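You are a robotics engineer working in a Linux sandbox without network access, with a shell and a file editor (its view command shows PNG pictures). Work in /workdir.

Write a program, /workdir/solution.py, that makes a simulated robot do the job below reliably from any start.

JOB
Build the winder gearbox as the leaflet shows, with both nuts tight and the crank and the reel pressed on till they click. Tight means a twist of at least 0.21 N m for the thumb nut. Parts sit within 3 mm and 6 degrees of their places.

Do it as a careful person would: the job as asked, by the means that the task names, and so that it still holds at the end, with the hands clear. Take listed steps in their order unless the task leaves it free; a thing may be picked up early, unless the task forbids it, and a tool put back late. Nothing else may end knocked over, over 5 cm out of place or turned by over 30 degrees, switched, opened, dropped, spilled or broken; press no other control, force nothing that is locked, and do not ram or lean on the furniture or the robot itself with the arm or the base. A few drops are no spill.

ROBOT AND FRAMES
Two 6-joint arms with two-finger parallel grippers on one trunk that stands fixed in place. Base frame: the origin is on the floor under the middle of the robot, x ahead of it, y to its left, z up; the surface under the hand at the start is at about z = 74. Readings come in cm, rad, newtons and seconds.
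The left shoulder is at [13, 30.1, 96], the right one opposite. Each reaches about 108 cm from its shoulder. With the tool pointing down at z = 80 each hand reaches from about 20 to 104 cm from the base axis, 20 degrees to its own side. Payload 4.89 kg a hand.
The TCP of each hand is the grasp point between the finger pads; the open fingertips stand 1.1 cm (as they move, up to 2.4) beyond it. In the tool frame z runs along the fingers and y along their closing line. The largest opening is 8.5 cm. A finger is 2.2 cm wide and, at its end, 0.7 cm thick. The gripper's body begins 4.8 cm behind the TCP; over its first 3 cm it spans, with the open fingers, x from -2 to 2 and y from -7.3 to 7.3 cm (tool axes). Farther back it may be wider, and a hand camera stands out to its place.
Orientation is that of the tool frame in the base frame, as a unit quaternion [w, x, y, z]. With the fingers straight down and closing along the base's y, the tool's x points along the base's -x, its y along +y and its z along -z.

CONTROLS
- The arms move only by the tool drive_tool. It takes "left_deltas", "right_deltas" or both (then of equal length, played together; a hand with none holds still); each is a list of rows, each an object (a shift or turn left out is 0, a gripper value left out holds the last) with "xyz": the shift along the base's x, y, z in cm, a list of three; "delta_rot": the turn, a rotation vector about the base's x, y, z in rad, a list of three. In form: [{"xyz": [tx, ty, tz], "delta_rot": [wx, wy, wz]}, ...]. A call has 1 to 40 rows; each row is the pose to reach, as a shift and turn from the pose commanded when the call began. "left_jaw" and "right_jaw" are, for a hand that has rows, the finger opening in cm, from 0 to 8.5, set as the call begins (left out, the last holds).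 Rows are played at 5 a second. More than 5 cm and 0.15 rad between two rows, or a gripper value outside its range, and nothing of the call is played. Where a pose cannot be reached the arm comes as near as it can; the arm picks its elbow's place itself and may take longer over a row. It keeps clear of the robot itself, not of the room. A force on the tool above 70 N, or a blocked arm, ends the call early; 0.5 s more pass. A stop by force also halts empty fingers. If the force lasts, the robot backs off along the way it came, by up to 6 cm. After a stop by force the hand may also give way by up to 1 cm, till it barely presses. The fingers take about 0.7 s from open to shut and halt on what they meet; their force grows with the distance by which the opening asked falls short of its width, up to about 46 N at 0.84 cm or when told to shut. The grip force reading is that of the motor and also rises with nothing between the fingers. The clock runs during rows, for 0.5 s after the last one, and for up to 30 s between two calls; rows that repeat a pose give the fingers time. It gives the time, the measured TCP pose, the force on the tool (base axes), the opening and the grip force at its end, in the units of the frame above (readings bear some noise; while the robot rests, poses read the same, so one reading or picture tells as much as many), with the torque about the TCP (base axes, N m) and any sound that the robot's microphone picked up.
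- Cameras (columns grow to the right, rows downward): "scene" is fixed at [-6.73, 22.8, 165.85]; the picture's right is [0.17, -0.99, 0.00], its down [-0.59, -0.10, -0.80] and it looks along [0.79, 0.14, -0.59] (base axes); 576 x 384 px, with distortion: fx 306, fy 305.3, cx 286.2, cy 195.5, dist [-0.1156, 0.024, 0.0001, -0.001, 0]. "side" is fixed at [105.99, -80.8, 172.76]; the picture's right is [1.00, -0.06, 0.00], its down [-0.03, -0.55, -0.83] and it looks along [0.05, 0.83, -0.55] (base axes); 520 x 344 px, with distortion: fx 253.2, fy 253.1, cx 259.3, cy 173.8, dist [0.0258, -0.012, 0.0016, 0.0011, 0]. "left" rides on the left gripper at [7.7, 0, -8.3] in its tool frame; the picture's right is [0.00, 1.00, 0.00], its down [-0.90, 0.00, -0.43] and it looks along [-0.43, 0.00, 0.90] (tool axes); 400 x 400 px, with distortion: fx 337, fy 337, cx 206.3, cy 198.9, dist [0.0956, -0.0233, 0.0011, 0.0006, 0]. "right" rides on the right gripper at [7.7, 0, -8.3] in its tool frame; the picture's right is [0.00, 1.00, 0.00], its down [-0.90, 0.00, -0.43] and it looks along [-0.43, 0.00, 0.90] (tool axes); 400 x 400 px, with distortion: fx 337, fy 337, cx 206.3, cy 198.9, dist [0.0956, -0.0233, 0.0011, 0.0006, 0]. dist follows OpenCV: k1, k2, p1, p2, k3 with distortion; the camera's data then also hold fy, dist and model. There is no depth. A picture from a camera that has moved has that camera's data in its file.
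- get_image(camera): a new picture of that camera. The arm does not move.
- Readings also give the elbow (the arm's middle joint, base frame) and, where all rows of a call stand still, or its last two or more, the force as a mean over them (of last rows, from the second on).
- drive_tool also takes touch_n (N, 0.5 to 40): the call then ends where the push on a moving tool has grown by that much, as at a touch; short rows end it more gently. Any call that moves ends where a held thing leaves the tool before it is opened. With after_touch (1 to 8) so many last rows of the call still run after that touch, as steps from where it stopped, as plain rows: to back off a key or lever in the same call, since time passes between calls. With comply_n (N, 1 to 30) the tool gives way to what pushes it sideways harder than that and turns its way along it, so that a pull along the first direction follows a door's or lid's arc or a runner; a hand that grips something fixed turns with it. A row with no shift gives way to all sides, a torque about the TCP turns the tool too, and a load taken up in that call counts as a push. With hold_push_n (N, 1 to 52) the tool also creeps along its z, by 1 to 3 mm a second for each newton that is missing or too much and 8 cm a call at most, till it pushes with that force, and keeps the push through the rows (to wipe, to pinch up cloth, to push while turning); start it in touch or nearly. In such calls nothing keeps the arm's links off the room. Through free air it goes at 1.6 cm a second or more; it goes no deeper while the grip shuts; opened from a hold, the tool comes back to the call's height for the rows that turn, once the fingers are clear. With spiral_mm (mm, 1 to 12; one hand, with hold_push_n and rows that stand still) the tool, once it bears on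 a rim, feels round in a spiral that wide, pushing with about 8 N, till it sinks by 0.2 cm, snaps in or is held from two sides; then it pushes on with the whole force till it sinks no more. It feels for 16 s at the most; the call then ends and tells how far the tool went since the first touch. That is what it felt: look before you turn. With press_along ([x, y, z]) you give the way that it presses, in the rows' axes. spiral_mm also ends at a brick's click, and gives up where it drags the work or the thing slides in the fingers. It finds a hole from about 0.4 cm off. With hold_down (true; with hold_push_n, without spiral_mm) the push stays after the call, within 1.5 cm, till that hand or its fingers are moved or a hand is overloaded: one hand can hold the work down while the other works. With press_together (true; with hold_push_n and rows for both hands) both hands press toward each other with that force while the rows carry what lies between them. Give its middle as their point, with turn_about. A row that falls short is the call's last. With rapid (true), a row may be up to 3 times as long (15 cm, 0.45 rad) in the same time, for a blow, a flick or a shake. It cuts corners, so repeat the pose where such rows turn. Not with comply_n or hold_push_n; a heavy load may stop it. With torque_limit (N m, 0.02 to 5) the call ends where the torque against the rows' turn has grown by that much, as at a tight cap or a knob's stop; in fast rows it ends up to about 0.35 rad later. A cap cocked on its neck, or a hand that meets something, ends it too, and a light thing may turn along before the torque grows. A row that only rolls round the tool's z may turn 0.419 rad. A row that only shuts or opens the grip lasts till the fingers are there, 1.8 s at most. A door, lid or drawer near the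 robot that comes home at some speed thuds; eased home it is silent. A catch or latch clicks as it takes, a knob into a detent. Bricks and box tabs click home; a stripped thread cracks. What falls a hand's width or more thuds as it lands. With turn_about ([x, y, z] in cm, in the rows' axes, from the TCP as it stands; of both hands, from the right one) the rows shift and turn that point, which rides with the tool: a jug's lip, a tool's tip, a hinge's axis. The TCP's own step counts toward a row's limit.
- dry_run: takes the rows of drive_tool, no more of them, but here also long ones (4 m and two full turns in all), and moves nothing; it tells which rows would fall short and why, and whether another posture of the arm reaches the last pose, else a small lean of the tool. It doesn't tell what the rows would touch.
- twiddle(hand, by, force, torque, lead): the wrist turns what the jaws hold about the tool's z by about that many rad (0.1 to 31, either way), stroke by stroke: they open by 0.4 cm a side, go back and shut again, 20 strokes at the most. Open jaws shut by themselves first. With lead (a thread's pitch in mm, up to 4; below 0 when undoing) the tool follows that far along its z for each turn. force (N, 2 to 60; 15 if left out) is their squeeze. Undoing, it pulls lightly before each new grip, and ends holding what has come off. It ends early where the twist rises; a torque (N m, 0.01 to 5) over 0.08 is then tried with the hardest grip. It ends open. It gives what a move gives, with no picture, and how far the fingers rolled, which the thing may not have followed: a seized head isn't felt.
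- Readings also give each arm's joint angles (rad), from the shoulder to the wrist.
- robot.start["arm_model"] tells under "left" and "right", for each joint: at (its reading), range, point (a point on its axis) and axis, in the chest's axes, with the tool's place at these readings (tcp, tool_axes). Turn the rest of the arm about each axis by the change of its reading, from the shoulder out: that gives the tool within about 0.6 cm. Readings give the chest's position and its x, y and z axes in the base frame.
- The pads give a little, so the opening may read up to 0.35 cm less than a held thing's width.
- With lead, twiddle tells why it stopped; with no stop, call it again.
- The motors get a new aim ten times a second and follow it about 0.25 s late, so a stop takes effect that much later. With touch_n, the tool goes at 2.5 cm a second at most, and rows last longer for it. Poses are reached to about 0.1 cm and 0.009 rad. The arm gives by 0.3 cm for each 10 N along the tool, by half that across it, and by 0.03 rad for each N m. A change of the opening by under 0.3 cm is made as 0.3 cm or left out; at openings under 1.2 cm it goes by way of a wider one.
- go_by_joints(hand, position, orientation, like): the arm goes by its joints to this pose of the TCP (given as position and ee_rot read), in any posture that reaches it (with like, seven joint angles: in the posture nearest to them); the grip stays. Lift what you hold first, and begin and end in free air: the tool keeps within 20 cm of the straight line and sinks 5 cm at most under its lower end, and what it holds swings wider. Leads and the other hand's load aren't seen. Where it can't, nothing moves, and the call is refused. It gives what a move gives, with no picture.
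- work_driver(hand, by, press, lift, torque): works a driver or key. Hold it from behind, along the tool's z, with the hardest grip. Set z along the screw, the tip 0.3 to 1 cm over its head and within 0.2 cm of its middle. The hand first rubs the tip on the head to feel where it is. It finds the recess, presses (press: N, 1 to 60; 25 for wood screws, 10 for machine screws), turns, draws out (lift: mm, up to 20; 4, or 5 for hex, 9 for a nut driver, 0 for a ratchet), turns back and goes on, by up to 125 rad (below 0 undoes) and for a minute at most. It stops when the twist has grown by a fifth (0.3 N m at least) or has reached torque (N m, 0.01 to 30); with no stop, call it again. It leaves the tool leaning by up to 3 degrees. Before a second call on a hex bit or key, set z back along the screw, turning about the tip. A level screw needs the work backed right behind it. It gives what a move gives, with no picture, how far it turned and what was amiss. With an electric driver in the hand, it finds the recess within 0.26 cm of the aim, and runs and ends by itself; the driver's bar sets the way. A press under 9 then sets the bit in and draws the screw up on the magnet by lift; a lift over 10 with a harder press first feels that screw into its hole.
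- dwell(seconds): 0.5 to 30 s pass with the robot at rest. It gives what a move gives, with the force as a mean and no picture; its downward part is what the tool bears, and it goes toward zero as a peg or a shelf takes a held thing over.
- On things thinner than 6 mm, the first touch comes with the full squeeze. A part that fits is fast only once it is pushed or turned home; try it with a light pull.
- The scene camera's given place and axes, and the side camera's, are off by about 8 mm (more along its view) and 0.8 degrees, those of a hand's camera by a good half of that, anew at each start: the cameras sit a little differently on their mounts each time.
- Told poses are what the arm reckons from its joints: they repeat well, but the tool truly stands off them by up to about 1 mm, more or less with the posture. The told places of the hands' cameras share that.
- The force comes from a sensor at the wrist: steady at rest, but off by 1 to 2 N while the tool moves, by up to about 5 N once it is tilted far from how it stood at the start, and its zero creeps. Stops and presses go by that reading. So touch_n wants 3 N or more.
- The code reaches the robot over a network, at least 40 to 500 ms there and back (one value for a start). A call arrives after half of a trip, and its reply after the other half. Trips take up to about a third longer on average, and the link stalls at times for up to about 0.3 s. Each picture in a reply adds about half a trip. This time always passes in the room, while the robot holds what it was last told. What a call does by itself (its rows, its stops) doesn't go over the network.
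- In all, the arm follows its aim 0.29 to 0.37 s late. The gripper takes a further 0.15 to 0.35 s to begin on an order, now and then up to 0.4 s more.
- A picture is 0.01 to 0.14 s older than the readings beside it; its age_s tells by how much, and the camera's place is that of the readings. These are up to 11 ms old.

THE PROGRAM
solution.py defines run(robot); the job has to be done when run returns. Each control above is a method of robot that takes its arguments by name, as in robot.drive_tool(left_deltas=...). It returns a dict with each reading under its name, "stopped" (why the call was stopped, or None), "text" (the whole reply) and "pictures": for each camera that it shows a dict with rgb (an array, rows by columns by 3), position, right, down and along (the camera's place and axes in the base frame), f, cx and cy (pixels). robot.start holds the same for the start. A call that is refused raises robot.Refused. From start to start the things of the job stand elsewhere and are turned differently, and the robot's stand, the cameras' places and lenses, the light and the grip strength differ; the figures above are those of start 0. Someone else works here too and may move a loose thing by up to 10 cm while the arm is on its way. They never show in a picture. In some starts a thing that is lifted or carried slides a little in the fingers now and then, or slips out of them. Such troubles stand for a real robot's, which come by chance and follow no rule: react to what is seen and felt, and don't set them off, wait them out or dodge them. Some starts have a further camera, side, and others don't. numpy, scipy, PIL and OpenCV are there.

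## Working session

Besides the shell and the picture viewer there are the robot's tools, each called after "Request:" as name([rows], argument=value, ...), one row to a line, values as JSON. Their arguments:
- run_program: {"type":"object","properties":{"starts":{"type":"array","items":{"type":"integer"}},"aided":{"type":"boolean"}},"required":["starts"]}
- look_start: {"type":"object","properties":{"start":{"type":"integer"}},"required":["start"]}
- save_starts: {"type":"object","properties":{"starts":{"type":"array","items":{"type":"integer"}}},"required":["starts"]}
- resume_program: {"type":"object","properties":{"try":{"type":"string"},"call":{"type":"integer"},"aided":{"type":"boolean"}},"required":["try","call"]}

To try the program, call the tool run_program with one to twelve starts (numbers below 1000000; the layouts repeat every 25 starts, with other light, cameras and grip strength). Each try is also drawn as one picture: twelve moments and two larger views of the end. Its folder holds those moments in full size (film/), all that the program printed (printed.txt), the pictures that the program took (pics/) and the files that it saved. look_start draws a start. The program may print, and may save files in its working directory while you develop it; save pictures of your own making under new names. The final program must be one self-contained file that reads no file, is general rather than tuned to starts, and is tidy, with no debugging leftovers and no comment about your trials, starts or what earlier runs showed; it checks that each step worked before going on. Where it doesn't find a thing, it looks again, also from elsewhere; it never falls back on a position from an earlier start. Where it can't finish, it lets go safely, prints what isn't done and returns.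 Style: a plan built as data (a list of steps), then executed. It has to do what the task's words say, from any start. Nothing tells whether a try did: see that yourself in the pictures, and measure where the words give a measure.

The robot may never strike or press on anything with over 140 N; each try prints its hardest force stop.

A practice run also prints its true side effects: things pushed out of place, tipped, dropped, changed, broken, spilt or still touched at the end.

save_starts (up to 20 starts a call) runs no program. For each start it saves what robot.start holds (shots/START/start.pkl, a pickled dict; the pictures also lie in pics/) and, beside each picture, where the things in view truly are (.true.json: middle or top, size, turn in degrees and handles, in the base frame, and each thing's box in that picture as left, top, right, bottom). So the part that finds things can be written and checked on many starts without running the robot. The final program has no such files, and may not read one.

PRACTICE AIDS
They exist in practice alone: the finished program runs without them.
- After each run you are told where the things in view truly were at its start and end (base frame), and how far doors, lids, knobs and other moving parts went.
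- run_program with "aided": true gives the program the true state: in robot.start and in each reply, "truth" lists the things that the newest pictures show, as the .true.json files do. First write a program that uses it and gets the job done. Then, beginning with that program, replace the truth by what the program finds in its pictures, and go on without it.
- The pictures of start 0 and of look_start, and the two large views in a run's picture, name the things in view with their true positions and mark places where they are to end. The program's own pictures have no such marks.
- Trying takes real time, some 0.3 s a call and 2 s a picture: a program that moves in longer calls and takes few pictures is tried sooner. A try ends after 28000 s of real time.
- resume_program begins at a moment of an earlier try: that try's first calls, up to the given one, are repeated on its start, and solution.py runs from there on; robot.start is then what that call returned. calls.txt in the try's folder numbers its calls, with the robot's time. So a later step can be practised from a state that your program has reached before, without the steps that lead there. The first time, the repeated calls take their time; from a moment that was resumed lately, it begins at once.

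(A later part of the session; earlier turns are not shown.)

```bash
cd /workdir; cat src/f_see.py
```

```text
# ---------------------------------------------------------------- finding parts in pictures

def ramp(values, zero, one):
    return np.clip((values - zero) / (one - zero), 0, 1)


def log_tones(view):
    red, green, blue = np.moveaxis(np.log(cv2.GaussianBlur(view.rgb, (0, 0), 0.6) + 6), -1, 0)
    return np.dstack([(red + green + blue) / 3, red - green, green - blue])


def wood_hue(views):
    """The board's hue in this camera, from views of the plate."""
    spots = np.array([[x, y, 0] for x in range(-12, 13) for y in (-5.5, 6, 7, 8)])
    samples = []
    for view in views:
        pixels = view.project(spots)
        samples += list(view.sample(log_tones(view), pixels)[view.within(pixels) & (pixels[:, 1] < 250)])
    return np.median(samples, 0)[1:]


def add_colours(view, hue):
    """Tells for each pixel how much it looks like each of the parts' colours, against the wood near it."""
    def spread(image, sigma):
        small = cv2.resize(image, None, fx=0.25, fy=0.25, interpolation=cv2.INTER_AREA)
        return cv2.resize(cv2.GaussianBlur(small, (0, 0), sigma / 4), tuple(view.size))

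    tones = log_tones(view)
    wood = np.zeros_like(tones) + np.float32([np.percentile(tones[..., 0], 75), *hue])
    for tolerance, sigma in (((0.9, 0.08, 0.14), 40), ((0.6, 0.07, 0.11), 14)):
        weight = np.float32(np.all(np.abs(tones - wood) < tolerance, -1))
        wood = (spread(tones * weight[..., None], sigma) + 0.01 * wood) / (spread(weight, sigma)[..., None] + 0.01)
    light, u, v = np.moveaxis(tones - wood, -1, 0)
    neutral = ramp(u + v, -0.07, -0.25) * ramp(u, -0.38, -0.26) * ramp(v, -0.55, -0.4)
    on_metal = view.paint([PLATE.head, RACK.head], 2)
    weight, metal = np.float32(on_metal) * neutral, np.inf
    for _ in range(2):
        weight = weight * (light < metal + 0.15)
        metal = np.minimum(spread(light * weight, 16) / (spread(weight, 16) + 0.001), -0.05)
    view.colours = {
        "red": ramp(u, 0.12, 0.45) * ramp(v - 0.35 * u, 0.1, -0.05),
        "orange": ramp(u, 0.08, 0.28) * ramp(v - 0.35 * u, -0.08, 0.04),
        "yellow": ramp(v, 0.1, 0.36) * ramp(u, 0.32, 0.2) * ramp(u, -0.25, -0.12),
        "green": ramp(u, -0.1, -0.35) * ramp(v, -0.12, 0),
        "blue": ramp(v, -0.25, -0.45) * ramp(u, -0.12, -0.22),
        "teal": ramp(u, -0.08, -0.2),
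        "white": neutral * np.where(on_metal, ramp(light - metal, 0.15, 0.35), ramp(light, -0.65, -0.25)),
        "slate": neutral * ramp(light, 0.2, -0.05),
        "black": np.maximum(neutral * ramp(light, 0.1, -0.15), ramp(light, -0.6, -1.0) * ramp(np.abs(u), 0.35, 0.2)),
        "wood": ramp(np.abs(u), 0.13, 0.07) * ramp(np.abs(v), 0.22, 0.12) * ramp(light, -0.9, -0.6)}
    view.light, view.hidden = light.copy(), fingers_in(view, 2)


def round_kernel(width):
    return cv2.getStructuringElement(cv2.MORPH_ELLIPSE, (int(width) // 2 * 2 + 1,) * 2)


def shade(view, colour, gaps):
    """A colour's map with gaps of so many pixels closed; undecided where the fingers are."""
    key = colour, int(gaps) // 2
    if key not in view.shades:
        image = np.where(view.hidden, 0, view.colours[colour]).astype(np.float32)
        view.shades[key] = np.where(view.hidden, 0.4, cv2.morphologyEx(image, cv2.MORPH_CLOSE, round_kernel(gaps)))
    return view.shades[key]


class Sketch:
    """How a part at some pose looks in a view: a small picture of its colours' numbers."""
    VAGUE = 9

    def __init__(self, view, kind, pose):
        self.view, self.kind, self.pose = view, kind, pose
        self.scale = view.scale(pose(kind.middle))
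        self.eye = pose.local(view.camera.p)
        by_face = kind.face and abs(pose.axis[2]) > 0.85
        self.colours = [kind.face, *kind.colours[1:]] if by_face else kind.colours
        pieces = []
        for solid in sorted(kind.solids, key=lambda s: s.half[2] - abs(s.middle[2] - self.eye[2])):
            number = 1 + kind.colours.index(solid.colour)
            if by_face or (kind.shiny and abs(pose.axis[2]) > 0.6):
                pieces += [(solid.cloud, self.VAGUE)] * (not kind.is_slim)
                pieces.append((solid.head if self.eye[2] > 0 else solid.foot, number))
            elif kind.shiny:
                pieces += [(solid.cloud, self.VAGUE), (solid.cloud * [0.88, 0.88, 1], number)]
            else:
                pieces.append((solid.cloud, number))
        self.pieces = [(cloud, view.project(pose(cloud)), number) for cloud, number in pieces]
        pixels = np.vstack([piece[1] for piece in self.pieces])
        self.band = max(2, round(0.3 * self.scale))
        self.corner = np.int32(np.floor(pixels.min(0))) - self.band - 2
        self.numbers = np.zeros(np.int32(pixels.max(0) - self.corner + self.band + 3)[::-1], np.uint8)
        for _, pixels, number in self.pieces:
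            self.fill(self.numbers, pixels, number)

    def fill(self, image, pixels, number):
        cv2.fillConvexPoly(image, cv2.convexHull(np.int32((pixels - self.corner) * 16)), number, shift=4)

    def mouth(self, count=24):
        """The rim of the bore, if the camera looks into it."""
        above = self.eye[2] > self.kind.middle[2]
        centre, radius = above * self.kind.height * Z, self.kind.bores[int(above)]
        if not radius or unit(self.eye - centre)[2] * (1 if above else -1) < 0.3:
            return None
        return Edges.circle(centre, radius, np.linspace(0, 2 * np.pi, count, endpoint=False), BRIGHTER)

    def likeness(self, reach):
        """How well the picture matches the sketch for each shift of up to `reach` pixels: 1 at best."""
        def compare(image, inside, around):
            size = np.array(self.numbers.shape[::-1]) + 2 * reach
            window = cv2.getRectSubPix(image, tuple(size), tuple(self.corner - reach + (size - 1) / 2))
            return cv2.matchTemplate(window, np.float32(inside - around / max(around.sum(), 1)), cv2.TM_CCORR)

        def beside(mask, width):
            return cv2.dilate(np.uint8(mask), round_kernel(2 * width)) > mask

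        bore, mouth = np.zeros_like(self.numbers), self.mouth()
        if mouth is not None:
            self.fill(bore, self.view.project(self.pose(mouth.points)), 1)
        numbers, around = np.where(bore, self.VAGUE, self.numbers), beside(self.numbers > 0, self.band)
        area = max(np.sum((numbers > 0) & (numbers < self.VAGUE)), 1)
        total = sum(compare(shade(self.view, colour, self.kind.gaps * self.scale), (numbers == number) / area,
                            around if number == 1 else 0 * around)
                    for number, colour in enumerate(self.colours, 1))
        if mouth is None:
            return total
        darker = -compare(self.view.light, bore / bore.sum(), beside(bore > 0, 0.7 * self.band))
        return 0.75 * total + 0.25 * np.minimum(darker / 0.55, 0.9)

    def outline(self, number):
        """The edges where the colour with this number ends."""
        def number_at(pixels):
            columns, rows = np.int32(pixels - self.corner + 0.5).T
            return self.numbers[rows, columns]

        parts = []
        for cloud, pixels, _ in (piece for piece in self.pieces if piece[2] == number):
            hull = cv2.convexHull(np.float32(pixels), returnPoints=False)[:, 0]
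            hull = np.append(hull, hull[0])
            length = np.r_[0, np.cumsum(np.linalg.norm(np.diff(pixels[hull], axis=0), axis=1))]
            stations = np.arange(1, length[-1], max(2.0, length[-1] / 60))
            index = np.searchsorted(length, stations) - 1
            a, b = hull[index], hull[index + 1]
            share = ((stations - length[index]) / np.diff(length)[index])[:, None]
            points, spots = cloud[a] + share * (cloud[b] - cloud[a]), pixels[a] + share * (pixels[b] - pixels[a])
            normal = unit((pixels[b] - pixels[a])[:, ::-1] * [1, -1])
            normal *= np.sign(((spots - pixels.mean(0)) * normal).sum(1, keepdims=True))
            edges = Edges(points, unit(cloud[b] - cloud[a]), unit(points - cloud.mean(0)),
                          np.tile([-1.0, 0, 0], (len(points), 1)))
            parts.append(edges[(number_at(spots - 1.2 * normal) == number) & (number_at(spots + 2 * normal) != number)])
        return Edges.join(parts)

    def matches(self, reach):
        view, found = self.view, []
        for number, colour in enumerate(self.colours, 1):
            image = 100 * shade(view, colour, self.kind.gaps * self.scale)[..., None].repeat(3, -1)
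            found.append(Match(view, unhidden(view, self.outline(number), self.pose, view.hidden), self.pose, reach, image))
        if self.mouth() is not None:
            found.append(Match(view, unhidden(view, self.mouth(), self.pose, view.hidden), self.pose, reach))
        for x, radius in self.kind.holes:
            rim = Edges.circle([x, 0, self.kind.height], radius, np.linspace(0, 2 * np.pi, 16, endpoint=False))
            found.append(Match(view, unhidden(view, rim, self.pose, view.hidden), self.pose, reach))
        return found


def nudged(kind, pose, step):
    return pose.turned(step[3:], pose(kind.middle)).shifted(step[:3])


def refine(views, kind, pose, freedom, reaches=(0.4, 0.25, 0.15, 0.1)):
    """Fits a pose to the edges in the views.  Each row of `freedom` is a shift and turn that it may well be off by."""
    start, values = pose, np.zeros(len(freedom))
    for reach in reaches:
        sketches = [Sketch(view, kind, pose) for view in views]
        matches = [match for sketch in sketches for match in sketch.matches(max(reach * sketch.scale, 1.5))]
        weights = np.concatenate([match.weight for match in matches])

        def misses(v):
            moved = nudged(kind, start, v @ freedom)
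            return np.concatenate([match.misses(moved) for match in matches])

        now = misses(values)
        slopes = np.column_stack([(misses(values + 0.01 * e) - now) / 0.01 for e in np.eye(len(values))])
        step = np.zeros(len(values))
        for _ in range(4):
            trust = 0.3 * weights / (1 + ((now + slopes @ step) / max(reach * sketches[0].scale / 3, 0.6)) ** 2)
            step = -np.linalg.solve(slopes.T * trust @ slopes + np.eye(len(values)), slopes.T * trust @ now + values)
        values = values + step
        pose = nudged(kind, start, values @ freedom)
    return pose


def rating(views, kind, pose):
    """How well the views bear out the part at this pose: near 1 if they do, near 0 if not."""
    marks = []
    for view in views:
        sketch = Sketch(view, kind, pose)
        matches = sketch.matches(1.5)
        support = sum(match.support(pose) for match in matches) / (sum(match.count for match in matches) + 3)
        marks.append(0.7 * sketch.likeness(0)[0, 0] + 0.3 * support)
    return float(np.mean(marks))


ANYHOW = np.diag([0.4, 0.4, 0.3, 0.3, 0.3, 0.3])
UPRIGHT = ANYHOW[[0, 1, 5]]


def guesses(views, kind, pixel, span, ground):
    """For each stance, the pose near this pixel of the first view that matches all the views best."""
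    first, found = views[0], []
    ray = first.on_plane([pixel], np.arange(9, TABLE - 0.1, -0.25)[:, None])
    floor = max(ray[np.argmax(ground.gap(ray, 1.9) < 0.2), 2], 0)
    anchor = first.on_plane([pixel], floor + 1)[0]
    for R in kind.stances():
        likeness = Sketch(first, kind, Pose(anchor - R @ kind.middle, R)).likeness(span)
        _, best, _, shift = cv2.minMaxLoc(likeness)
        found.append((best, R, first.project(anchor) + shift - span))
    found.sort(key=lambda guess: -guess[0])
    upright = max((guess for guess in found if guess[1][2, 2] > 0.99), key=lambda guess: guess[0])
    heights, rated = np.arange(max(floor - 4, TABLE), floor + 5, 0.2), []
    for best, R, spot in [upright] + [guess for guess in found[:25] if guess is not upright]:
        middles = first.on_plane([spot], heights[:, None])
        marks = np.full(len(middles), best)
        for view in views[1:]:
            middle = first.on_plane([spot], anchor[2])[0]
            reach = int(3 * view.scale(middle))
            likeness = Sketch(view, kind, Pose(middle - R @ kind.middle, R)).likeness(reach)
            marks += view.sample(likeness, view.project(middles) - view.project(middle) + reach)
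        gap = ground.gap(middles[:, None] + (kind.skin[::3] - kind.middle) @ R.T).min(1)
        marks = marks / len(views) - 0.08 * np.abs(gap)
        rated.append((marks.max(), Pose(middles[marks.argmax()] - R @ kind.middle, R)))
    return rated


def unrest(kind, pose, ground):
    """A penalty for a pose in which the part would hang in the air, stick in the ground or fall over."""
    skin = pose(kind.skin)
    gaps = ground.gap(skin)
    feet = cv2.convexHull(np.float32(skin[gaps < gaps.min() + 0.35, :2]))
    overhang = -cv2.pointPolygonTest(feet, pose(kind.balance)[:2].tolist(), True)
    return float(0.08 * max(abs(gaps.min()) - 0.15, 0) + 0.1 * ramp(overhang, 0.3, 0.8) + kind.topples(pose.tilt))


def judge(views, kind, pose, standing, ground):
    """The part as the views show it near this pose, standing flat on the ground or lying anyhow."""
    if standing:
        pose = Pose(pose.p, turn(heading(pose.R[:, 0]) * Z))
        under = ground.under(pose(kind.feet) + 1.3 * Z)
        pose.p[2] = np.max(under) if kind is COVER else np.percentile(under, 50, method="higher")
    pose = refine(views, kind, pose, UPRIGHT if standing else ANYHOW)
    if kind.reversible and pose.axis[2] < 0:
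        pose = Thing(kind, pose).flipped().pose
    return Thing(kind, pose, rating(views, kind, pose) + 0.05 * standing - unrest(kind, pose, ground))


def recognise(views, kind, pixel, span, ground, least=0.35):
    """The part of this kind that the views show within `span` pixels of this pixel of the first, if any."""
    rated = guesses(views, kind, pixel, span, ground)
    things, tried = [judge(views, kind, rated[0][1], True, ground)] if rated[0][0] > least else [], []
    for mark, pose in sorted(rated, key=lambda guess: -guess[0]):
        apart = [np.linalg.norm(rotvec(other.R.T @ pose.R)) if not kind.is_round else
                 np.linalg.norm(other.axis - pose.axis) for other in tried]
        if mark > least and len(tried) < 5 and min(apart, default=1) > 0.3:
            tried.append(pose)
            things.append(judge(views, kind, pose, False, ground))
    return max(things, key=lambda thing: thing.score, default=None)


def recognise_cover(views, pixels, ground):
    """The cover, from the patch of its colour in the first view."""
    poses = []
    for height in (0.3, 1.5, 3.0, 4.5, 6.0, 7.5):
        centre, size, angle = cv2.minAreaRect(np.float32(views[0].on_plane(pixels, height)[:, :2]))
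        R = turn(np.radians(angle + 90 * (size[1] > size[0])) * Z)
        poses += [Pose([*centre, height - 0.3], R @ turn(roll * X)) for roll in (0, -0.45, 0.45, -0.9, 0.9)]
    poses.sort(key=lambda pose: unrest(COVER, pose, ground)
               - np.mean([Sketch(view, COVER, pose).likeness(6).max() for view in views]))
    things = []
    for pose in poses[:4]:
        pose = refine(views, COVER, pose, 2 * ANYHOW, (1.0, 0.7, 0.5))
        things += [judge(views, COVER, pose, standing, ground) for standing in (True, False)]
    return max(things, key=lambda thing: thing.score)


def crank_angle(view, hub):
    """The heading of the arm of the crank that stands at this place."""
    poses = [Pose(hub, turn(angle * Z)) for angle in np.arange(-np.pi, np.pi, 0.15)]
    best = max(poses, key=lambda pose: Sketch(view, CRANK, pose).likeness(3).max())
    return heading(refine([view], CRANK, best, UPRIGHT).R[:, 0])


def slide(view, kind, pose):
    """How far from this pose the picture shows the part between the fingers, and how surely it shows it there."""
    across, closing, along = view.tool.R.T
    freedom = np.array([[*(0.3 * across), 0, 0, 0], [*(0.05 * closing), 0, 0, 0], [*(0.3 * along), 0, 0, 0],
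                        [0, 0, 0, *(0.15 * closing)]])
    fitted, ends = refine([view], kind, pose, freedom), [0 * Z, kind.height * Z]
    return np.linalg.norm(fitted(ends) - pose(ends), axis=1).max(), rating([view], kind, fitted)


def has_slid(view, kind, pose):
    shift, mark = slide(view, kind, pose)
    return shift > (0.5 if kind is CRANK else 0.33) or mark < (0.22 if kind is SHORT_SPACER else 0.45)


ZONE = Solid((-46, 46), (-16, 27), (-5, 10))       # where loose parts may lie
GREYS = (None, "white", "black", "teal")            # colours that a picture does not tell well apart


def shown(view, points):
    """Whether the view shows nearly all of these points."""
    pixels = view.project(points)
    return np.mean(view.within(pixels) & (view.sample(np.float32(view.hidden), pixels) < 0.5)) > 0.85


def spot_things(views, kinds, known, ground, near, least, on_top=False):
    """The parts of these kinds that the first view shows besides the known things, fitted to all the views.

    With `on_top` they are looked for on the plate, the rack and the cover too.
    """
    first, things = views[0], []
    scale = first.scale(first.on_plane([first.centre], 0)[0])
    for colour in dict.fromkeys(kind.colours[0] for kind in kinds):
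        alike = GREYS if colour in GREYS else (colour,)
        taken = [thing.pose(solid.cloud) for thing in known for solid in thing.kind.solids if solid.colour in alike
                 and not (on_top and solid in (PLATE, RACK, *COVER.solids))]
        mask = np.uint8((first.colours[colour] > 0.5) & ~first.hidden)
        if colour == "teal":
            mask = cv2.morphologyEx(mask, cv2.MORPH_CLOSE, round_kernel(scale))
        else:
            mask &= ~first.paint(taken, 3)
        grain = 0.9 if colour == "black" else 0.25 if kinds == [AXLE] else 0
        mask = cv2.morphologyEx(mask, cv2.MORPH_OPEN, round_kernel(grain * scale)) > 0
        waiting = list(blobs(mask))
        while waiting:
            pixels = waiting.pop()
            spot = first.on_plane([pixels.mean(0)], 0.5)[0]
            area, extent = len(pixels) / first.scale(spot) ** 2, np.ptp(pixels, axis=0).max() / first.scale(spot)
            if ZONE.distance(spot) > 0 or (near is not None and np.linalg.norm((spot - near[0])[:2]) > near[1]):
                continue
            found = []
            for kind in kinds:
                size = 0.7 if kind.is_slim else kind.radius
                if kind.colours[0] == colour and 0.13 * size ** 2 < area and 0.6 * size < extent < 4 * kind.radius + 1:
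                    span = int(first.scale(spot) * max(0.4 * extent, (0.9 if kind.is_slim else 0.6) * kind.radius))
                    found.append(recognise_cover(views, pixels, ground) if kind is COVER else
                                 recognise(views, kind, pixels.mean(0), span, ground))
            best = max(filter(None, found), key=lambda thing: thing.score, default=None)
            if best and best.score > least:
                things += [best] if best.kind is COVER or shown(first, best.pose(best.kind.cloud)) else []
                rest = np.zeros_like(mask)
                rest[pixels[:, 1], pixels[:, 0]] = True
                waiting += [blob for blob in blobs(rest & ~first.paint(best.clouds(), 3)) if len(blob) < 0.8 * len(pixels)]
    return things


def spot_clutter(views, known):
    """Boxes round whatever else stands about: patches of the table that no view shows as bare wood."""
    xs, ys = np.arange(-56, 56, 0.5), np.arange(-13, 26, 0.5)
    cells = np.dstack([*np.meshgrid(xs, ys), np.zeros((len(ys), len(xs)))])
    cells[..., 2] = np.where(BOARD.distance(cells) > 0, TABLE, 0)
    seen, bare = np.zeros((2, len(ys), len(xs)), bool)
    for view in views:
        pixels = view.project(cells)
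        covered = view.hidden | view.paint([cloud for thing in known for cloud in thing.clouds()], 5)
        shown = view.within(pixels) & (view.sample(np.float32(covered), pixels) < 0.1)
        seen |= shown
        bare |= shown & (view.sample(view.colours["wood"], pixels) > 0.5)
    clutter = []
    for patch in blobs(cv2.morphologyEx(np.uint8(seen & ~bare), cv2.MORPH_OPEN, np.ones((3, 3), np.uint8))):
        centre, size, angle = cv2.minAreaRect(np.float32(cells[patch[:, 1], patch[:, 0], :2]))
        x, y = np.array(size) / 2 + 0.4
        box = Solid((-x, x), (-y, y), (TABLE, min(1 + 1.2 * min(x, y), 7.0)))
        clutter.append(Thing(Kind("clutter", [box]), Pose([*centre, 0], turn(np.radians(angle) * Z))))
    return clutter
```

```bash
cd /workdir; cat src/g_grasp.py src/h_bench.py src/z_run.py
```

```text
# ---------------------------------------------------------------- room for the hand, and grips

def mirrored(rows):
    return np.array([[sx * x, sy * y, z] for x, y, z in rows for sx in (-1, 1) for sy in (-1, 1)])


def finger_points(jaw):
    """Points on the fingers in the tool frame, the corners of the tips first."""
    y, tip = jaw / 2, finger_tip(jaw)
    return mirrored([(1.1, y, tip), (1.1, y + 0.7, tip), (0.4, y, tip), (0.4, y + 0.7, tip)]
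                    + [(1.1, y + out, tip - back) for back in (0.6, 1.3, 2.2, 3.2) for out in (0, 0.7)]
                    + [(0.8, y + 1.35, tip - 1.2), (0.9, y + 1.6, tip - 2.3), (0.9, y + 1.6, tip - 3.5)])


def body_points(jaw):
    """Points on the knuckles, the gripper's body, the camera and the wrist in the tool frame."""
    y, tip = jaw / 2, finger_tip(jaw)
    ring = level(np.linspace(0, 2 * np.pi, 12, endpoint=False))
    return np.vstack([mirrored([(1.8, y + 1.4, tip - 4.0), (1.8, 0.8 * y + 3.1, tip - 4.3), (1.8, 5 + 0.5 * y, -4),
                                (1.8, 6.3 + 0.25 * y, -6.5), (1.8, 1.2, -4.8), (1.8, 3.5, -4.8)]),
                      [[x, side, z] for x, z in ((-5.3, -6.6), (-5.7, -10), (6.5, -8), (9, -8.2), (10, -11))
                       for side in (-2.2, 0, 2.2)],
                      3.8 * ring - 7.8 * Z, 4.5 * ring - 13 * Z, 6 * ring - 18 * Z, 7 * ring - 25 * Z])


def carried(p, R, points):
    """These points of the tool frame at each of the tool's poses."""
    return p[..., None, :] + np.einsum("...ij,nj->...ni", R, points)


class Terrain:
    """The height of everything on the bench, with its outline widened by each of three margins."""
    CORNER, CELL, SHAPE = np.array([-65.0, -35.0]), 0.125, (720, 1040)
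    TIGHT, LOOSE, WIDE = 0.15, 0.55, 1.3

    def __init__(self, things):
        clouds = sorted([BOARD.cloud] + [cloud for thing in things for cloud in thing.clouds()], key=lambda c: c[:, 2].max())
        ys = self.CORNER[1] + self.CELL * np.arange(self.SHAPE[0])
        back = np.clip(2.4 * (ys - 26), TABLE, 30)        # the leaflet and the partition behind the board
        self.maps = {}
        for margin in (self.TIGHT, self.LOOSE, self.WIDE):
            heights = np.full(self.SHAPE, TABLE, np.float32)
            for cloud in clouds:
                hull = cv2.convexHull(np.int32((cloud[:, :2] - self.CORNER) / self.CELL + 0.5))
                cv2.fillConvexPoly(heights, hull, cloud[:, 2].max())
                cv2.polylines(heights, [hull], True, cloud[:, 2].max(), int(2 * margin / self.CELL))
            self.maps[margin] = np.maximum(heights, back[:, None])

    def above(self, points, margin):
        """How high the lowest of each set of points stands over what is under it."""
        cells = np.int32((points[..., :2] - self.CORNER) / self.CELL + 0.5)
        rows, columns = np.clip(cells[..., 1], 0, self.SHAPE[0] - 1), np.clip(cells[..., 0], 0, self.SHAPE[1] - 1)
        return (points[..., 2] - self.maps[margin][rows, columns]).min(-1)

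    def room(self, p, R, jaws, margin):
        """The hand's least height over everything, at each pose of the tool."""
        fingers = np.vstack([finger_points(jaw) for jaw in jaws])
        return np.minimum(self.above(carried(p, R, fingers), margin),
                          self.above(carried(p, R, body_points(max(jaws))), self.WIDE) - 0.3)


@dataclass
class Grip:
    kind: Kind
    tool: Pose          # the tool in the part's frame
    width: float
    opening: float      # the opening before the part is taken and after it is let go
    up: np.ndarray      # what is up in the part's frame when it is put down as nearly upright as can be
    is_true: bool       # the part sits truly enough in the fingers to be put in
    is_rough: bool = False      # the part will shift as the fingers close

    @property
    def load(self):
        """Points on the part in the tool frame."""
        return self.tool.local(self.kind.skin[::2])

    @property
    def upright(self):
        """The part's axes over the plate: the fingers close along y, with the camera toward +x."""
        spin = heading(np.cross(Z, self.tool.R[:, 1]))
        return np.eye(3) if self.kind is CRANK else turn(-spin * Z)


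STEEPEST = np.radians([-60, 48])        # the tool's pitch over a flat top, with the camera high and low
ROUGH = 11.0                            # the least cost of a rough grip


def band_grips(band, pitch, turns):
    """The tool's places and axes in the part's frame that take this band at this pitch, and what each costs."""
    R = tool_axes(0.0, pitch * Y)
    tips = np.array([[u, 0, v] for u in np.arange(-1.8, 1.81, 0.15 if abs(pitch) < 0.4 else 0.1)
                     for v in np.arange(band.foot - 1.6, band.head + 1.2, 0.1 if abs(pitch) < 0.4 else 0.2)])
    line = np.array([[[u, 0, v] for v in np.linspace(band.foot, band.head, 12)] for u in (-band.spread, band.spread)])
    on_pad = (line[None] - tips[:, None, None]) @ R
    depth = np.minimum(1.1 - np.abs(on_pad[..., 0]), np.minimum(-on_pad[..., 2], on_pad[..., 2] + 3.3))
    length = band.head - band.foot
    contact = np.clip(depth / 0.25, 0, 1).min(1).mean(1) * length
    hold = np.minimum(contact / min(length, 1.0), 1)
    cost = (3 * (1 - hold) - 0.3 * np.minimum(contact, 2) + 0.5 * np.abs(on_pad[..., 0].mean((1, 2)))
            - 0.03 * tips[:, 2] + 0.7 * abs(pitch) + band.cost)
    p = tips - finger_tip(band.width) * R[:, 2]
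    good = (hold > 0.2) & (carried(p, R, finger_points(band.width)[:8])[..., 2].min(-1) >= band.floor)
    spins = Rotation.from_rotvec(turns[:, None] * Z).as_matrix()
    return (band.frame((p[good] @ spins.transpose(0, 2, 1)).reshape(-1, 3)),
            np.repeat(band.frame.R @ spins @ R, good.sum(), 0), np.tile(cost[good], len(turns)))


def likely_grips(thing, band, pitch, terrain, arm):
    """Rows of cost, place, axes, up and trueness for the best grips of this band and pitch within the arm's reach."""
    kind, pose = thing.kind, thing.pose
    turns = np.linspace(0, 2 * np.pi, 24 if band.is_round else 2, endpoint=False)
    if band.is_round and not thing.is_flat:
        turns = turns + heading(Z @ pose.R)
    p, R, cost = band_grips(band, pitch, turns)
    where, axes = pose(p), pose.R @ R
    able = axes[:, 2, 2] < -0.45
    able[able] = arm.reaches(where[able], axes[able])
    corners = finger_points(band.width)[:8]
    able[able] = terrain.above(carried(where[able], axes[able], corners), terrain.TIGHT) > 0.1
    if not able.any():
        return []
    p, R, cost, where, axes = (column[able] for column in (p, R, cost, where, axes))
    lean = 1 + axes[:, 2, 2]
    cost += 0.3 * lean + 2.4 * lean ** 2 + np.abs(axes[:, 2, 1]) + 0.06 * np.abs(arm.posture(where, axes)[1])
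    true = np.full(len(p), (thing.is_flat or kind is COVER) and abs(pitch) <= kind.slant + 0.01)
    if kind is CRANK:
        true &= (band is kind.bands[0]) & (np.abs(R[:, 1, 1]) > 0.99)
    resting = np.clip(pitch, *STEEPEST)
    up = np.sin(resting) * -R[:, :, 0] - np.cos(resting) * R[:, :, 2]
    drop = (up @ kind.cloud.T).min(1) - np.einsum("nki,ni->nk", carried(p, R, corners), up).min(1)
    cost += ~true * (2.5 + 3 * np.maximum(drop, 0) + 4 * abs(resting - pitch))
    return [(cost[i], p[i], R[i], up[i], true[i]) for i in np.argsort(cost)[:1000]]


def free_grips(thing, width, rows, terrain):
    """Those of the grips whose way in is free of the part itself and of its neighbours, each with its cost."""
    cost, p, R, up, true = map(np.array, zip(*rows))
    way = np.stack([p - back * R[:, :, 2] for back in (0, 1.2, 2.4, 3.6)])
    where, axes = thing.pose(way), thing.pose.R @ R
    closing = thing.kind.distance(carried(p, R, finger_points(width + 0.6))).min(1)
    found = []
    for spare, penalty in ((1.8, 0.0), (0.9, 0.4)):
        opening = min(width + spare, 8.5)
        hand = np.vstack([finger_points(opening), body_points(opening)[:24]])
        own = thing.kind.distance(carried(way, R, hand)).min((0, 2))
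        tight, loose = (terrain.room(where, axes, (width, opening), margin).min(0)
                        for margin in (terrain.TIGHT, terrain.LOOSE))
        total = cost + penalty + 5 * np.maximum(0.2 - tight, 0) + 0.5 * (loose < 0.1) + 2 * np.maximum(0.45 - own, 0)
        found += [(total[i], Grip(thing.kind, Pose(p[i], R[i]), width, opening, up[i], true[i]))
                  for i in np.nonzero((own > 0.2) & (closing > 0.2) & (tight > 0.1))[0]]
    return found


def rough_grips(thing, terrain, arm):
    """Grips, with their costs, that pinch the part anyhow, to lay it down where there is more room."""
    kind, pose, rows = thing.kind, thing.pose, {}
    body = kind.middle if kind.is_round else kind.solids[0].middle
    for lean in [0 * X] + [angle * level(a) for angle in (0.3, 0.6) for a in np.arange(0, 6.2, np.pi / 4)]:
        for axes in (tool_axes(spin, lean) for spin in np.arange(0, 6.2, np.pi / 8)):
            R = pose.R.T @ axes
            skin = (kind.skin - body) @ R
            width = np.ceil(8 * np.abs(skin[np.abs(skin[:, 0]) < 1.1, 1]).max(initial=0.3)) / 4
            for depth in (1.0, 0.7, 0.4, 0.2):
                p = body + (depth - finger_tip(min(width, 7))) * R[:, 2]
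                cost = ROUGH + np.linalg.norm(lean) + 0.5 * width + 2 * (1 - depth) + abs(axes[2, 1])
                if width < 7 and arm.reaches(pose(p), axes):
                    rows.setdefault(width, []).append((cost, p, R, Z @ pose.R, False))
    return [(cost, replace(grip, is_rough=True))
            for width in rows for cost, grip in free_grips(thing, width, rows[width], terrain)]


def choose_grip(thing, terrain, arm, surcharge):
    """The part, named from the end that is to be on top, and its cheapest grip."""
    best = (np.inf, None, None)

    def consider(way_up, grips):
        nonlocal best
        for cost, grip in sorted(grips, key=lambda row: row[0]):
            if cost < best[0]:
                best = min(best, (cost + surcharge(way_up, grip), way_up, grip), key=lambda row: row[0])

    for way_up in [thing, thing.flipped()] if thing.kind.reversible and thing.pose.tilt > 0.5 else [thing]:
        for band in thing.kind.bands:
            tilt = (way_up.pose @ band.frame).tilt
            rows = sorted((row for pitch in np.radians(np.arange(-180, 180, 10)) if abs(abs(pitch) - tilt) < 1.1
                           for row in likely_grips(way_up, band, pitch, terrain, arm)), key=lambda row: row[0])
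            while rows and rows[0][0] < best[0]:
                consider(way_up, free_grips(way_up, band.width, rows[:300], terrain))
                rows = rows[300:]
    if best[0] > ROUGH:
        consider(thing, rough_grips(thing, terrain, arm))
    if best[2] is None:
        raise Trouble(f"the fingers cannot get at the {thing.kind.name}")
    return best[1:]


# ---------------------------------------------------------------- what stands where

SURE, MAYBE = 0.66, 0.45            # the ratings from which a part is taken, and from which it is worth a closer look


def weeded(things):
    """Of things that claim the same place, only the best."""
    kept = []
    for thing in sorted(things, key=lambda thing: -thing.score):
        if all(np.linalg.norm((thing.middle - other.middle)[:2]) > 1.0
               and min(other.distance(thing.middle), thing.distance(other.middle)) > 0.3 for other in kept):
            kept.append(thing)
    return kept


class Bench:
    """The things on the bench, as the pictures have shown them."""

    def __init__(self):
        self.fitted, self.clutter = [], []
        self.loose = [Thing(AXLE, Pose(hole)) for hole in RACK_HOLES] + [Thing(COVER, Pose(COVER_REST))]
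        self.strays = []        # the kinds of which a part has gone astray and may lie anywhere

    def terrain(self, without=None):
        return Terrain([thing for thing in [FIXTURES] + self.fitted + self.clutter + self.loose if thing is not without])

    def ground(self, kind):
        return Ground(self.fitted + [thing for thing in self.loose if thing.kind is COVER and kind is not COVER])

    def forget(self, thing):
        self.loose = [other for other in self.loose if other is not thing]

    def notice(self, views, kinds, spot=None, radius=np.inf):
        """Brings the loose parts within `radius` of the spot up to date with these views."""
        near = None if spot is None else (spot, radius)
        racked = [thing for thing in self.loose if thing.is_racked]
        in_sight = [thing for thing in self.loose if thing not in racked
                    and (spot is None or np.linalg.norm((thing.middle - spot)[:2]) < radius)
                    and all(shown(view, thing.pose(thing.kind.skin)) for view in views)]
        again = [judge(views, thing.kind, thing.pose, thing.is_flat, self.ground(thing.kind)) for thing in in_sight]
        kept = [thing for thing in self.loose if thing not in in_sight] + [thing for thing in again if thing.score > MAYBE]
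        known = [FIXTURES] + self.fitted + racked + [thing for thing in kept if thing.kind is COVER]
        scattered = [kind for kind in kinds if kind not in (AXLE, COVER, *self.strays)]
        found = spot_things(views, scattered, known, self.ground(None), near, MAYBE)
        for kind in kinds:
            if kind in self.strays:
                found += spot_things(views, [kind], known, self.ground(kind), near, MAYBE + 0.08, on_top=True)
        self.loose = weeded(kept + found)


def run(robot):
    builder, to_do = None, list(PLAN)
    try:
        builder = Builder(find_kit(robot), PLAN)
        builder.persist("measure the kit", builder.measure_kit)
        builder.persist("look over the bench", builder.survey)
        while to_do:
            builder.persist(to_do[0], getattr(builder, to_do[0].action), to_do[0])
            to_do.pop(0)
        print("The gearbox is built.")
    except Failure as failure:
        print(f"Giving up: {failure}. Not done:", "; ".join(map(str, to_do)))
    if builder:
        try:
            builder.persist("stand clear", builder.stand_clear)
        except Failure:
            print("The hand could not be drawn clear.")
```

```bash
cd /workdir; cat src/i_build.py
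```

```text
# ---------------------------------------------------------------- the work

@dataclass(eq=False)
class Step:
    """Something to be done, by the builder's method `action`, with a part on the plate's middle line."""
    action: str
    kind: Kind
    x: float
    seat: float                 # the height of the part's underside when it has been lowered
    entry: float = None         # and when it meets its hole or shaft

    def __str__(self):
        return f"{self.action.replace('_', ' ')} the {self.kind.name} at x = {self.x:+.1f} cm"

    def tool(self, grip, height):
        """The tool's pose with the part's underside at this height."""
        return Pose([self.x, 0, height], grip.upright) @ grip.tool


SCOUTING = ((0, 0, 0), (0, -0.35, 0), (0.4, 0, 0), (-0.4, 0, 0), (0, 0.3, 0))      # leans of the hand
PLATE_VIEWS = ((-1.57, 0.0, 30, 8.5), (-1.57, 0.35, 26, 2.0), (0.0, -0.26, 25, 4.0), (1.57, 0.0, 25, 8.5))
SURVEY = ((-32, -4), (-32, 10), (-11, 16), (-11, -4), (11, -4), (11, 16), (31, 14), (31, -4))
# Rounds of a search: the camera's spin in a new survey, the rating worth a closer look, and the rating to be reached.
SEARCHES = ((None, 0.64, SURE), (0.0, MAYBE, SURE), (0.8, MAYBE, 0.6), (-0.8, MAYBE, 0.55))
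TIGHT, THREAD, THREAD_ANGLE = 0.3, 1.25, 37.5       # a nut's twist in N m, its pitch in mm, and its way down


def find_kit(robot):
    """Looks for the plate with both hands; gives the arm on its side, steered in the kit's frame."""
    arms = sorted((Arm(robot, hand) for hand in ("left", "right")), key=lambda arm: -abs(arm.aim.p[1]))
    for arm in arms:
        start, side = arm.aim, -arm.sign
        arm.go(start.shifted(max(106 - start.p[2], 0) * Z), Pose([45, 35 * side, 106], DOWN), settle=2)
    for lean in SCOUTING:
        for arm in arms:
            arm.go(Pose(arm.aim.p, turn(lean) @ DOWN), settle=2)
            frame = spot_plate(arm.look(), 77.0)
            if frame:
                arm = min(arms, key=lambda arm: np.linalg.norm(arm.hub - frame.p))
                arm.frame = frame
                return arm
    raise Failure("the base plate is nowhere to be seen")


class Builder:
    ATTEMPTS = 10

    def __init__(self, arm, plan):
        self.arm, self.bench = arm, Bench()
        self.unplaced = [step for step in plan if step.entry]
        self.hue = self.grip = None
        self.mislaid = None     # the part that is to be looked for if the hand turns out to be empty
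        self.tried = []         # the tool's poses at the grips made in this step
        self.alarms = 0         # how often a picture has shown in this step that the part has moved

    # ---- moving

    def move(self, *goals, **options):
        """Moves through free air."""
        stopped = self.arm.go(*goals, **options)
        if stopped:
            raise Trouble(f"a move was cut short ({stopped.split(';')[0]})")

    def room(self, terrain, poses):
        """The least height of the hand and its load over everything, at these poses."""
        p, R = np.array([pose.p for pose in poses]), np.array([pose.R for pose in poses])
        room = terrain.room(p, R, (self.arm.jaw,) if self.grip else (1.0, 4.5, 8.5), terrain.WIDE).min()
        return min(room, terrain.above(carried(p, R, self.grip.load), terrain.WIDE).min() - 0.7) if self.grip else room

    def raised(self, pose, height=-np.inf):
        """The pose at this height or above, drawn in toward the shoulder until the arm reaches it."""
        pose = pose.shifted(max(height - pose.p[2], 0) * Z)
        inward = level(heading(self.arm.hub - pose.p))
        while self.arm.posture(pose.p, pose.R)[0] < 0.5:
            pose = pose.shifted(0.2 * inward)
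        return pose

    def travel(self, goal, jaw=None):
        """Goes up, across and down to the goal, no higher than is needed."""
        terrain, start = self.bench.terrain(), self.arm.aim
        for height in np.arange(min(start.p[2], goal.p[2], 35), 36, 1.0):
            over_start, over_goal = self.raised(start, height), self.raised(goal, height)
            if self.room(terrain, [over_start] + self.arm.path(over_start, over_goal, 1.0)) > 1.0:
                break
        if over_start.p[2] > start.p[2] + 0.1:
            self.move(over_start, settle=0)
        self.move(over_goal, over_goal, goal, jaw=jaw, settle=2)
        if not self.arm.is_at(goal):
            raise Trouble("the arm fell short of its goal")

    def backed_off(self, tool, jaw, least):
        """The nearest pose back along the fingers at which the hand is above everything."""
        terrain = self.bench.terrain()
        for back in np.arange(least, 9, 0.5):
            pose = tool.shifted(-back * tool.axis)
            if terrain.room(pose.p, pose.R, (jaw,), terrain.LOOSE) > 0.6:
                break
        return self.raised(pose)

    def withdraw(self):
        """Draws the open fingers back."""
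        arm = self.arm
        self.move(self.raised(arm.aim.shifted(-arm.aim.axis)), step=0.5, settle=0)
        self.move(self.backed_off(arm.aim, arm.jaw, 2.0), step=1.5)

    # ---- looking

    def look(self):
        view = self.arm.look()
        add_colours(view, self.hue)
        return view

    def view(self, target, distance, pixel=(206, 160), spin=0.0):
        """Takes a picture that shows the target at this pixel, from as near this distance and as plumb as can be."""
        arm, terrain = self.arm, self.bench.terrain()
        outward = level(heading(target - arm.hub))
        ray = arm.mount.R @ unit([(pixel[0] - 206) / 337, (pixel[1] - 199) / 337, 1])
        for farther in np.arange(0, 14, 2):
            for lean in np.radians([*range(0, 50, 5), *range(-5, -40, -5)]):
                R = tool_axes(heading(-outward) + spin, lean * np.cross(outward, Z))
                pose = Pose(target - R @ (arm.mount.p + (distance + farther) * ray), R)
                if arm.reaches(pose.p, R, 1.5) and self.room(terrain, [pose]) > 2:
                    self.travel(pose, 8.5)
                    return self.look()
        return None

    def measure_kit(self):
        """Finds the kit's frame and the camera's mount exactly."""
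        arm, views = self.arm, []
        for spin, pitch, distance, jaw in PLATE_VIEWS:
            R = tool_axes(spin) @ turn(-pitch * Y)
            self.move(Pose(PLATE_TOP * Z - R @ (MOUNT.p + distance * MOUNT.axis), R), jaw=jaw, settle=2)
            views.append(arm.look())
            if len(views) == 1:
                arm.frame = arm.frame @ (spot_plate(views[0], PLATE_TOP) or Pose())
        frame, mount, quality = calibrate(views, arm.frame, MOUNT)
        if quality < 0.5:
            raise Trouble("the base plate could not be measured")
        arm.frame, arm.mount, self.hue = frame, mount, wood_hue(views)

    def kinds(self, wanted):
        """The kinds to look out for; the axles and the cover have their holders, unless one is being searched for."""
        left = dict.fromkeys(step.kind for step in self.unplaced)
        return [kind for kind in left if kind not in (AXLE, COVER) or kind is wanted]

    def survey(self, wanted=None, spin=0.0):
        """Looks over the whole board and its surroundings."""
        views = list(filter(None, (self.view(np.array([x, y, 0.0]), 33, spin=spin) for x, y in SURVEY)))
        for view in views:
            self.bench.notice([view], self.kinds(wanted))
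        self.bench.clutter = spot_clutter(views, [FIXTURES] + self.bench.fitted + self.bench.loose)

    def look_round(self, thing):
        """Looks over the surroundings of the place where a part has gone missing."""
        view = self.view(thing.middle * [1, 1, 0], 33)
        if view:
            self.bench.notice([view], self.kinds(thing.kind), thing.middle, 16.0)

    def inspect(self, thing, spin, sure):
        """Looks at a part from near by, from two sides; gives it, if it is there, and the views."""
        distance, apart = (34, 30) if thing.kind is COVER else (20, 100)
        views = [self.view(thing.middle, distance, (206 + side * apart, 170), spin) for side in (-1, 1)]
        if not all(views):
            return None, []
        self.bench.notice(views, self.kinds(thing.kind), thing.middle, 5.0)
        found = [other for other in self.bench.loose if other.kind is thing.kind and other.score > sure
                 and np.linalg.norm(other.middle - thing.middle) < 1.5]
        return (found[0] if found else None), views

    def find(self, kind):
        """A loose part of this kind, freshly seen, and the views that show it."""
        for spin, worth, sure in SEARCHES:
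            if spin is not None:
                self.survey(kind, spin)
            doubted = []
            for _ in range(6):
                rest = [thing for thing in self.bench.loose if thing.kind is kind and thing.score > worth
                        and all(np.linalg.norm(thing.middle - spot) > 1.5 for spot in doubted)]
                if not rest:
                    break
                likely = max(rest, key=lambda thing: min(thing.score, 0.75)
                             - 0.001 * np.linalg.norm(thing.middle - self.arm.aim.p))
                thing, views = (likely, []) if likely.is_racked else self.inspect(likely, spin or 0.0, sure)
                if thing:
                    return thing, views
                doubted.append(likely.middle)
                if likely.score > SURE:
                    self.look_round(likely)
        raise Failure(f"no {kind.name} is to be seen")

    def alarm(self, message):
        """Acts on what a picture seems to show, unless pictures keep crying wolf."""
        self.alarms += 1
        if self.alarms <= 3:
            raise Trouble(message)

    # ---- handling

    @property
    def is_holding(self):
        return self.grip is not None and self.arm.jaw > 0.3

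    @property
    def held(self):
        """The part in the fingers, where the grip puts it."""
        return Thing(self.grip.kind, self.arm.pose @ self.grip.tool.inverse())

    def pick(self, step):
        """Takes a part for this step."""
        arm = self.arm
        seen, views = self.find(step.kind)

        def surcharge(thing, grip):
            tool, places = thing.pose @ grip.tool, [step.tool(grip, height) for height in (step.seat, step.entry + 2)]
            if grip.is_true and not all(arm.reaches(place.p, place.R) for place in places):
                return np.inf
            return sum(2 * np.exp(-np.linalg.norm(rotvec(tool.R @ tried.R.T)) / 0.6)
                       for tried in self.tried if np.linalg.norm(tool.p - tried.p) < 3)

        thing, grip = choose_grip(seen, self.bench.terrain(seen), arm, surcharge)
        self.mislaid = seen
        self.tried.append(thing.pose @ grip.tool)
        self.travel(self.backed_off(thing.pose @ grip.tool, grip.opening, 3.0), grip.opening)
        view = self.look()
        if views:
            if rating([view], thing.kind, refine([view], thing.kind, thing.pose, UPRIGHT)) < MAYBE - 0.1:
                self.alarm(f"the {thing.kind.name} is no longer where it was")
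            elif thing.is_flat:
                thing.pose = refine([view], thing.kind, thing.pose, UPRIGHT)
            else:
                thing.pose = refine(views + [view], thing.kind, thing.pose, ANYHOW / 2)
        tool = thing.pose @ grip.tool
        self.move(self.raised(tool.shifted(-3 * tool.axis)), settle=0)
        arm.go(tool, step=0.5, touch_n=6)
        if np.linalg.norm(arm.pose.p - tool.p) > 0.3:
            raise Trouble(f"the fingers did not get down to the {thing.kind.name}")
        arm.set_jaw(0)
        if not (arm.jaw > 0.4 if grip.is_rough else -0.4 < arm.jaw - grip.width < 0.2):
            raise Trouble(f"the fingers closed to {arm.jaw:.2f} cm, which is not the {thing.kind.name}")
        self.bench.forget(seen)
        self.grip = replace(grip, tool=thing.pose.inverse() @ arm.pose, width=arm.jaw)
        self.move(self.raised(arm.aim, arm.aim.p[2] + 1.5), step=0.5, settle=0)

    def resting_place(self):
        """The part's pose on a free spot of the board where the hand can put it down and take it again."""
        arm, grip, terrain = self.arm, self.grip, self.bench.terrain()
        if grip.kind is COVER:
            return Pose(COVER_REST, grip.upright)
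        lean = turn(swing(grip.up, Z))
        lowest = min((grip.kind.cloud @ grip.up).min(), (grip.tool(finger_points(grip.width)) @ grip.up).min())
        spots = np.array([[x, y, 0] for x in np.arange(-28, 29, 2.0) for y in np.arange(-5, 14, 2.0)])
        things = [FIXTURES] + self.bench.fitted + self.bench.clutter + self.bench.loose
        free = np.min([thing.distance(spots + 0.5 * Z) for thing in things], 0)
        cost = -np.minimum(free, grip.kind.radius + 4) + 0.03 * np.linalg.norm(spots - arm.aim.p, axis=1)
        for spot in spots[np.argsort(cost)]:
            poses = [Pose(spot - lowest * Z - turn(a * Z) @ lean @ grip.kind.middle * [1, 1, 0], turn(a * Z) @ lean)
                     for a in np.arange(0, 6.2, np.pi / 8)]
            for pose in sorted(poses, key=lambda pose: np.linalg.norm(rotvec((pose @ grip.tool).R @ arm.aim.R.T))):
                tool = pose @ grip.tool
                way = np.array([tool.p - back * tool.axis + 0.15 * Z for back in (0, 1.5, 3, 4.5)])
                axes = np.array([tool.R] * len(way))
                if (arm.reaches(way, axes, 2).all() and arm.reaches(spot + 6 * Z, tool_axes(0), 2)
                        and terrain.room(way, axes, (grip.width, grip.opening), terrain.WIDE).min() > -0.1):
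                    return pose
        raise Trouble(f"there is no free spot to put the {grip.kind.name} down")

    def put_down(self):
        """Stands the held part on the board, to take it anew."""
        arm, grip = self.arm, self.grip
        tool = self.resting_place() @ grip.tool
        self.travel(self.raised(tool.shifted(2.5 * Z)))
        arm.go(tool.shifted(-0.5 * Z), step=0.25, touch_n=4)
        self.bench.loose.append(self.held)
        self.grip = self.mislaid = None
        arm.set_jaw(grip.opening)
        self.withdraw()

    def fetch(self, step):
        """Gets a part for this step truly into the fingers, standing it up first if it lies or leans."""
        for _ in range(4):
            self.pick(step)
            if self.grip.is_true:
                return
            self.put_down()
        raise Trouble(f"the {step.kind.name} will not stand upright")

    def lower(self, step):
        """Carries the held part over its place and lowers it to its seat."""
        arm, grip = self.arm, self.grip
        self.travel(step.tool(grip, step.entry + 1.8))
        view = self.look()
        if step.kind is not AXLE and has_slid(view, step.kind, view.tool @ grip.tool.inverse()):
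            self.alarm(f"the {step.kind.name} has slid in the fingers")
        arm.sounds.clear()
        arm.go(step.tool(grip, step.entry + 0.5), step=0.45, touch_n=5, settle=0)
        for attempt in range(4):
            arm.go(arm.aim.shifted((step.seat - 0.35 - self.held.pose.p[2]) * Z), step=0.2, touch_n=5)
            if self.is_down(step, 0.15):
                return
            if step.kind.meshes and self.held.pose.p[2] < step.seat + 1.2 and attempt != 2:
                self.mesh()
            else:
                arm.push([arm.aim] * 3, 15 if step.kind is AXLE else 10, spiral_mm=6 if attempt else 4,
                         press_along=(arm.frame.R @ -Z).tolist())
            if self.is_down(step, 0.7 if step.kind is AXLE and attempt else 0.15):
                return
            if np.hypot(*(self.held.pose.p - step.x * X)[:2]) > 0.8:
                break
        raise Trouble(f"the {step.kind.name} does not go down onto its seat")

    def is_down(self, step, slack):
        """Whether the part is on its seat, or has left the fingers when its shaft could guide it there."""
        height = self.held.pose.p[2]
        if not self.is_holding and height > step.entry - 0.5:
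            raise Trouble(f"the {step.kind.name} has slipped out of the fingers")
        return height < step.seat + slack or not self.is_holding

    def mesh(self):
        """Rocks a gear that stands on its neighbour's teeth, under a light push."""
        arm, middle = self.arm, self.held.pose.p
        angles = 0.15 * np.sin(np.linspace(0, 2 * np.pi, 17))
        arm.push([arm.aim.turned(angle * Z, middle) for angle in angles], 5)

    def let_go(self, step):
        """Leaves the part in its place."""
        grip, self.grip, self.mislaid = self.grip, None, None
        self.unplaced.remove(step)
        self.bench.fitted.append(Thing(grip.kind, Pose([step.x, 0, step.seat], grip.upright)))
        self.arm.set_jaw(grip.opening)
        self.withdraw()

    def twiddle(self, angle):
        """Turns the nut down, or up for an angle below 0; gives how far it went and whether it came to a stop."""
        arm, turned = self.arm, 0.0
        while turned < abs(angle):
            reply = arm.call("twiddle", hand=arm.hand, by=12.5 * np.sign(angle), force=15, torque=TIGHT,
                             lead=THREAD * np.sign(angle))
            if reply["stopped"]:
                return turned, reply["stopped"]
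            turned += 12.5
        return turned, None

    # ---- the actions of the plan

    def fit(self, step):
        if step in self.unplaced:
            self.fetch(step)
            self.lower(step)
            self.let_go(step)

    def screw_on(self, step):
        if step in self.unplaced:
            self.fetch(step)
            self.lower(step)
            turned, stopped = self.twiddle(2 * THREAD_ANGLE)
            if "torque" not in str(stopped) or turned < 0.6 * THREAD_ANGLE:
                self.twiddle(-turned - 25)
                self.arm.set_jaw(0)
                raise Trouble("the nut did not run down and come tight")
            self.let_go(step)

    def press_home(self, step):
        """Presses on the part with the finger tips, harder and harder, till it clicks."""
        arm = self.arm
        top = Pose([step.x, 0, step.seat + step.kind.solids[0].head[0, 2] + finger_tip(0)], tool_axes(0))
        for force in (22, 32, 42, 52):
            if arm.has_clicked:
                break
            self.travel(top.shifted(1.5 * Z), 0)
            arm.go(top.shifted(-0.3 * Z), step=0.3, touch_n=5)
            arm.push([arm.aim] * 12, force)
            self.move(arm.aim.shifted(1.5 * Z), step=0.75)
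        if not arm.has_clicked:
            raise Trouble(f"the {step.kind.name} does not click")

    def line_up(self, step):
        """Turns the crank, if need be, till its arm points at the reel."""
        arm, hub = self.arm, np.array([step.x, 0, step.seat])
        for _ in range(4):
            view = self.view(hub + 2 * X, 17)
            if view is None:
                raise Trouble("the crank cannot be brought into view")
            angle = crank_angle(view, hub)
            if abs(angle) < 0.04:
                return
            tool = Pose(hub + (0.35 + finger_tip(2.2)) * Z, tool_axes(angle))
            self.travel(tool.shifted(3.5 * Z), 4.0)
            self.move(tool, step=0.5, touch_n=6)
            arm.set_jaw(0)
            arm.go(Pose(tool.p, tool_axes(0)), settle=2, torque_limit=0.5)
            arm.set_jaw(4.0)
            self.withdraw()
            self.press_home(step)
        raise Failure("the crank's arm does not stay turned toward the reel")

    # ---- running the plan

    def recover(self):
        """After a mishap: puts down what the hand still holds, or else looks for what it has lost."""
        arm = self.arm
        if self.is_holding:
            self.move(self.raised(arm.aim, arm.aim.p[2] + 2), step=1.0)
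            self.put_down()
            return
        if self.grip:
            self.mislaid, self.grip = self.held, None
        arm.set_jaw(arm.jaw + 1.5)
        self.withdraw()
        if self.mislaid:
            mislaid, self.mislaid = self.mislaid, None
            mislaid.score = MAYBE + 0.01
            self.look_round(mislaid)

    def persist(self, name, action, *arguments):
        """Runs an action till it has gone through without a mishap."""
        self.tried, self.alarms = [], 0
        for attempt in range(self.ATTEMPTS):
            try:
                if attempt:
                    self.recover()
                return action(*arguments)
            except (Trouble, self.arm.robot.Refused) as trouble:
                print(f"{name}: {trouble}")
        raise Failure("too many attempts have failed")

    def stand_clear(self):
        """Puts down what the hand holds, and lifts it well away."""
        if self.grip:
            self.recover()
        self.move(self.raised(self.arm.aim, 25), jaw=self.arm.jaw)


A1, A2, A3, A4 = AXLE_X
PLAN = [
    *(Step("fit", AXLE, x, seat=0.8, entry=2.0) for x in AXLE_X),
    Step("fit", CRANK_GEAR, A1, seat=2.0, entry=5.8),
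    Step("fit", SHORT_SPACER, A3, seat=2.0, entry=5.8),
    Step("fit", LONG_SPACER, A4, seat=2.0, entry=5.8),
    Step("fit", DOUBLE_GEAR, A2, seat=2.0, entry=5.8),
    Step("fit", DOUBLE_GEAR, A3, seat=3.0, entry=5.8),
    Step("fit", SHORT_SPACER, A2, seat=4.0, entry=5.8),
    Step("fit", REEL_GEAR, A4, seat=4.0, entry=5.8),
    *(Step("fit", PILLAR, x, seat=2.0, entry=7.2) for x in STUD_X),
    Step("fit", COVER, 0.0, seat=5.1, entry=7.2),
    *(Step("screw_on", NUT, x, seat=6.45, entry=7.2) for x in STUD_X),
    Step("fit", CRANK, A1, seat=6.25, entry=7.1),
    Step("press_home", CRANK, A1, seat=6.1),
    Step("fit", REEL, A4, seat=6.25, entry=7.1),
    Step("press_home", REEL, A4, seat=6.1),
    Step("line_up", CRANK, A1, seat=6.1),
]
```

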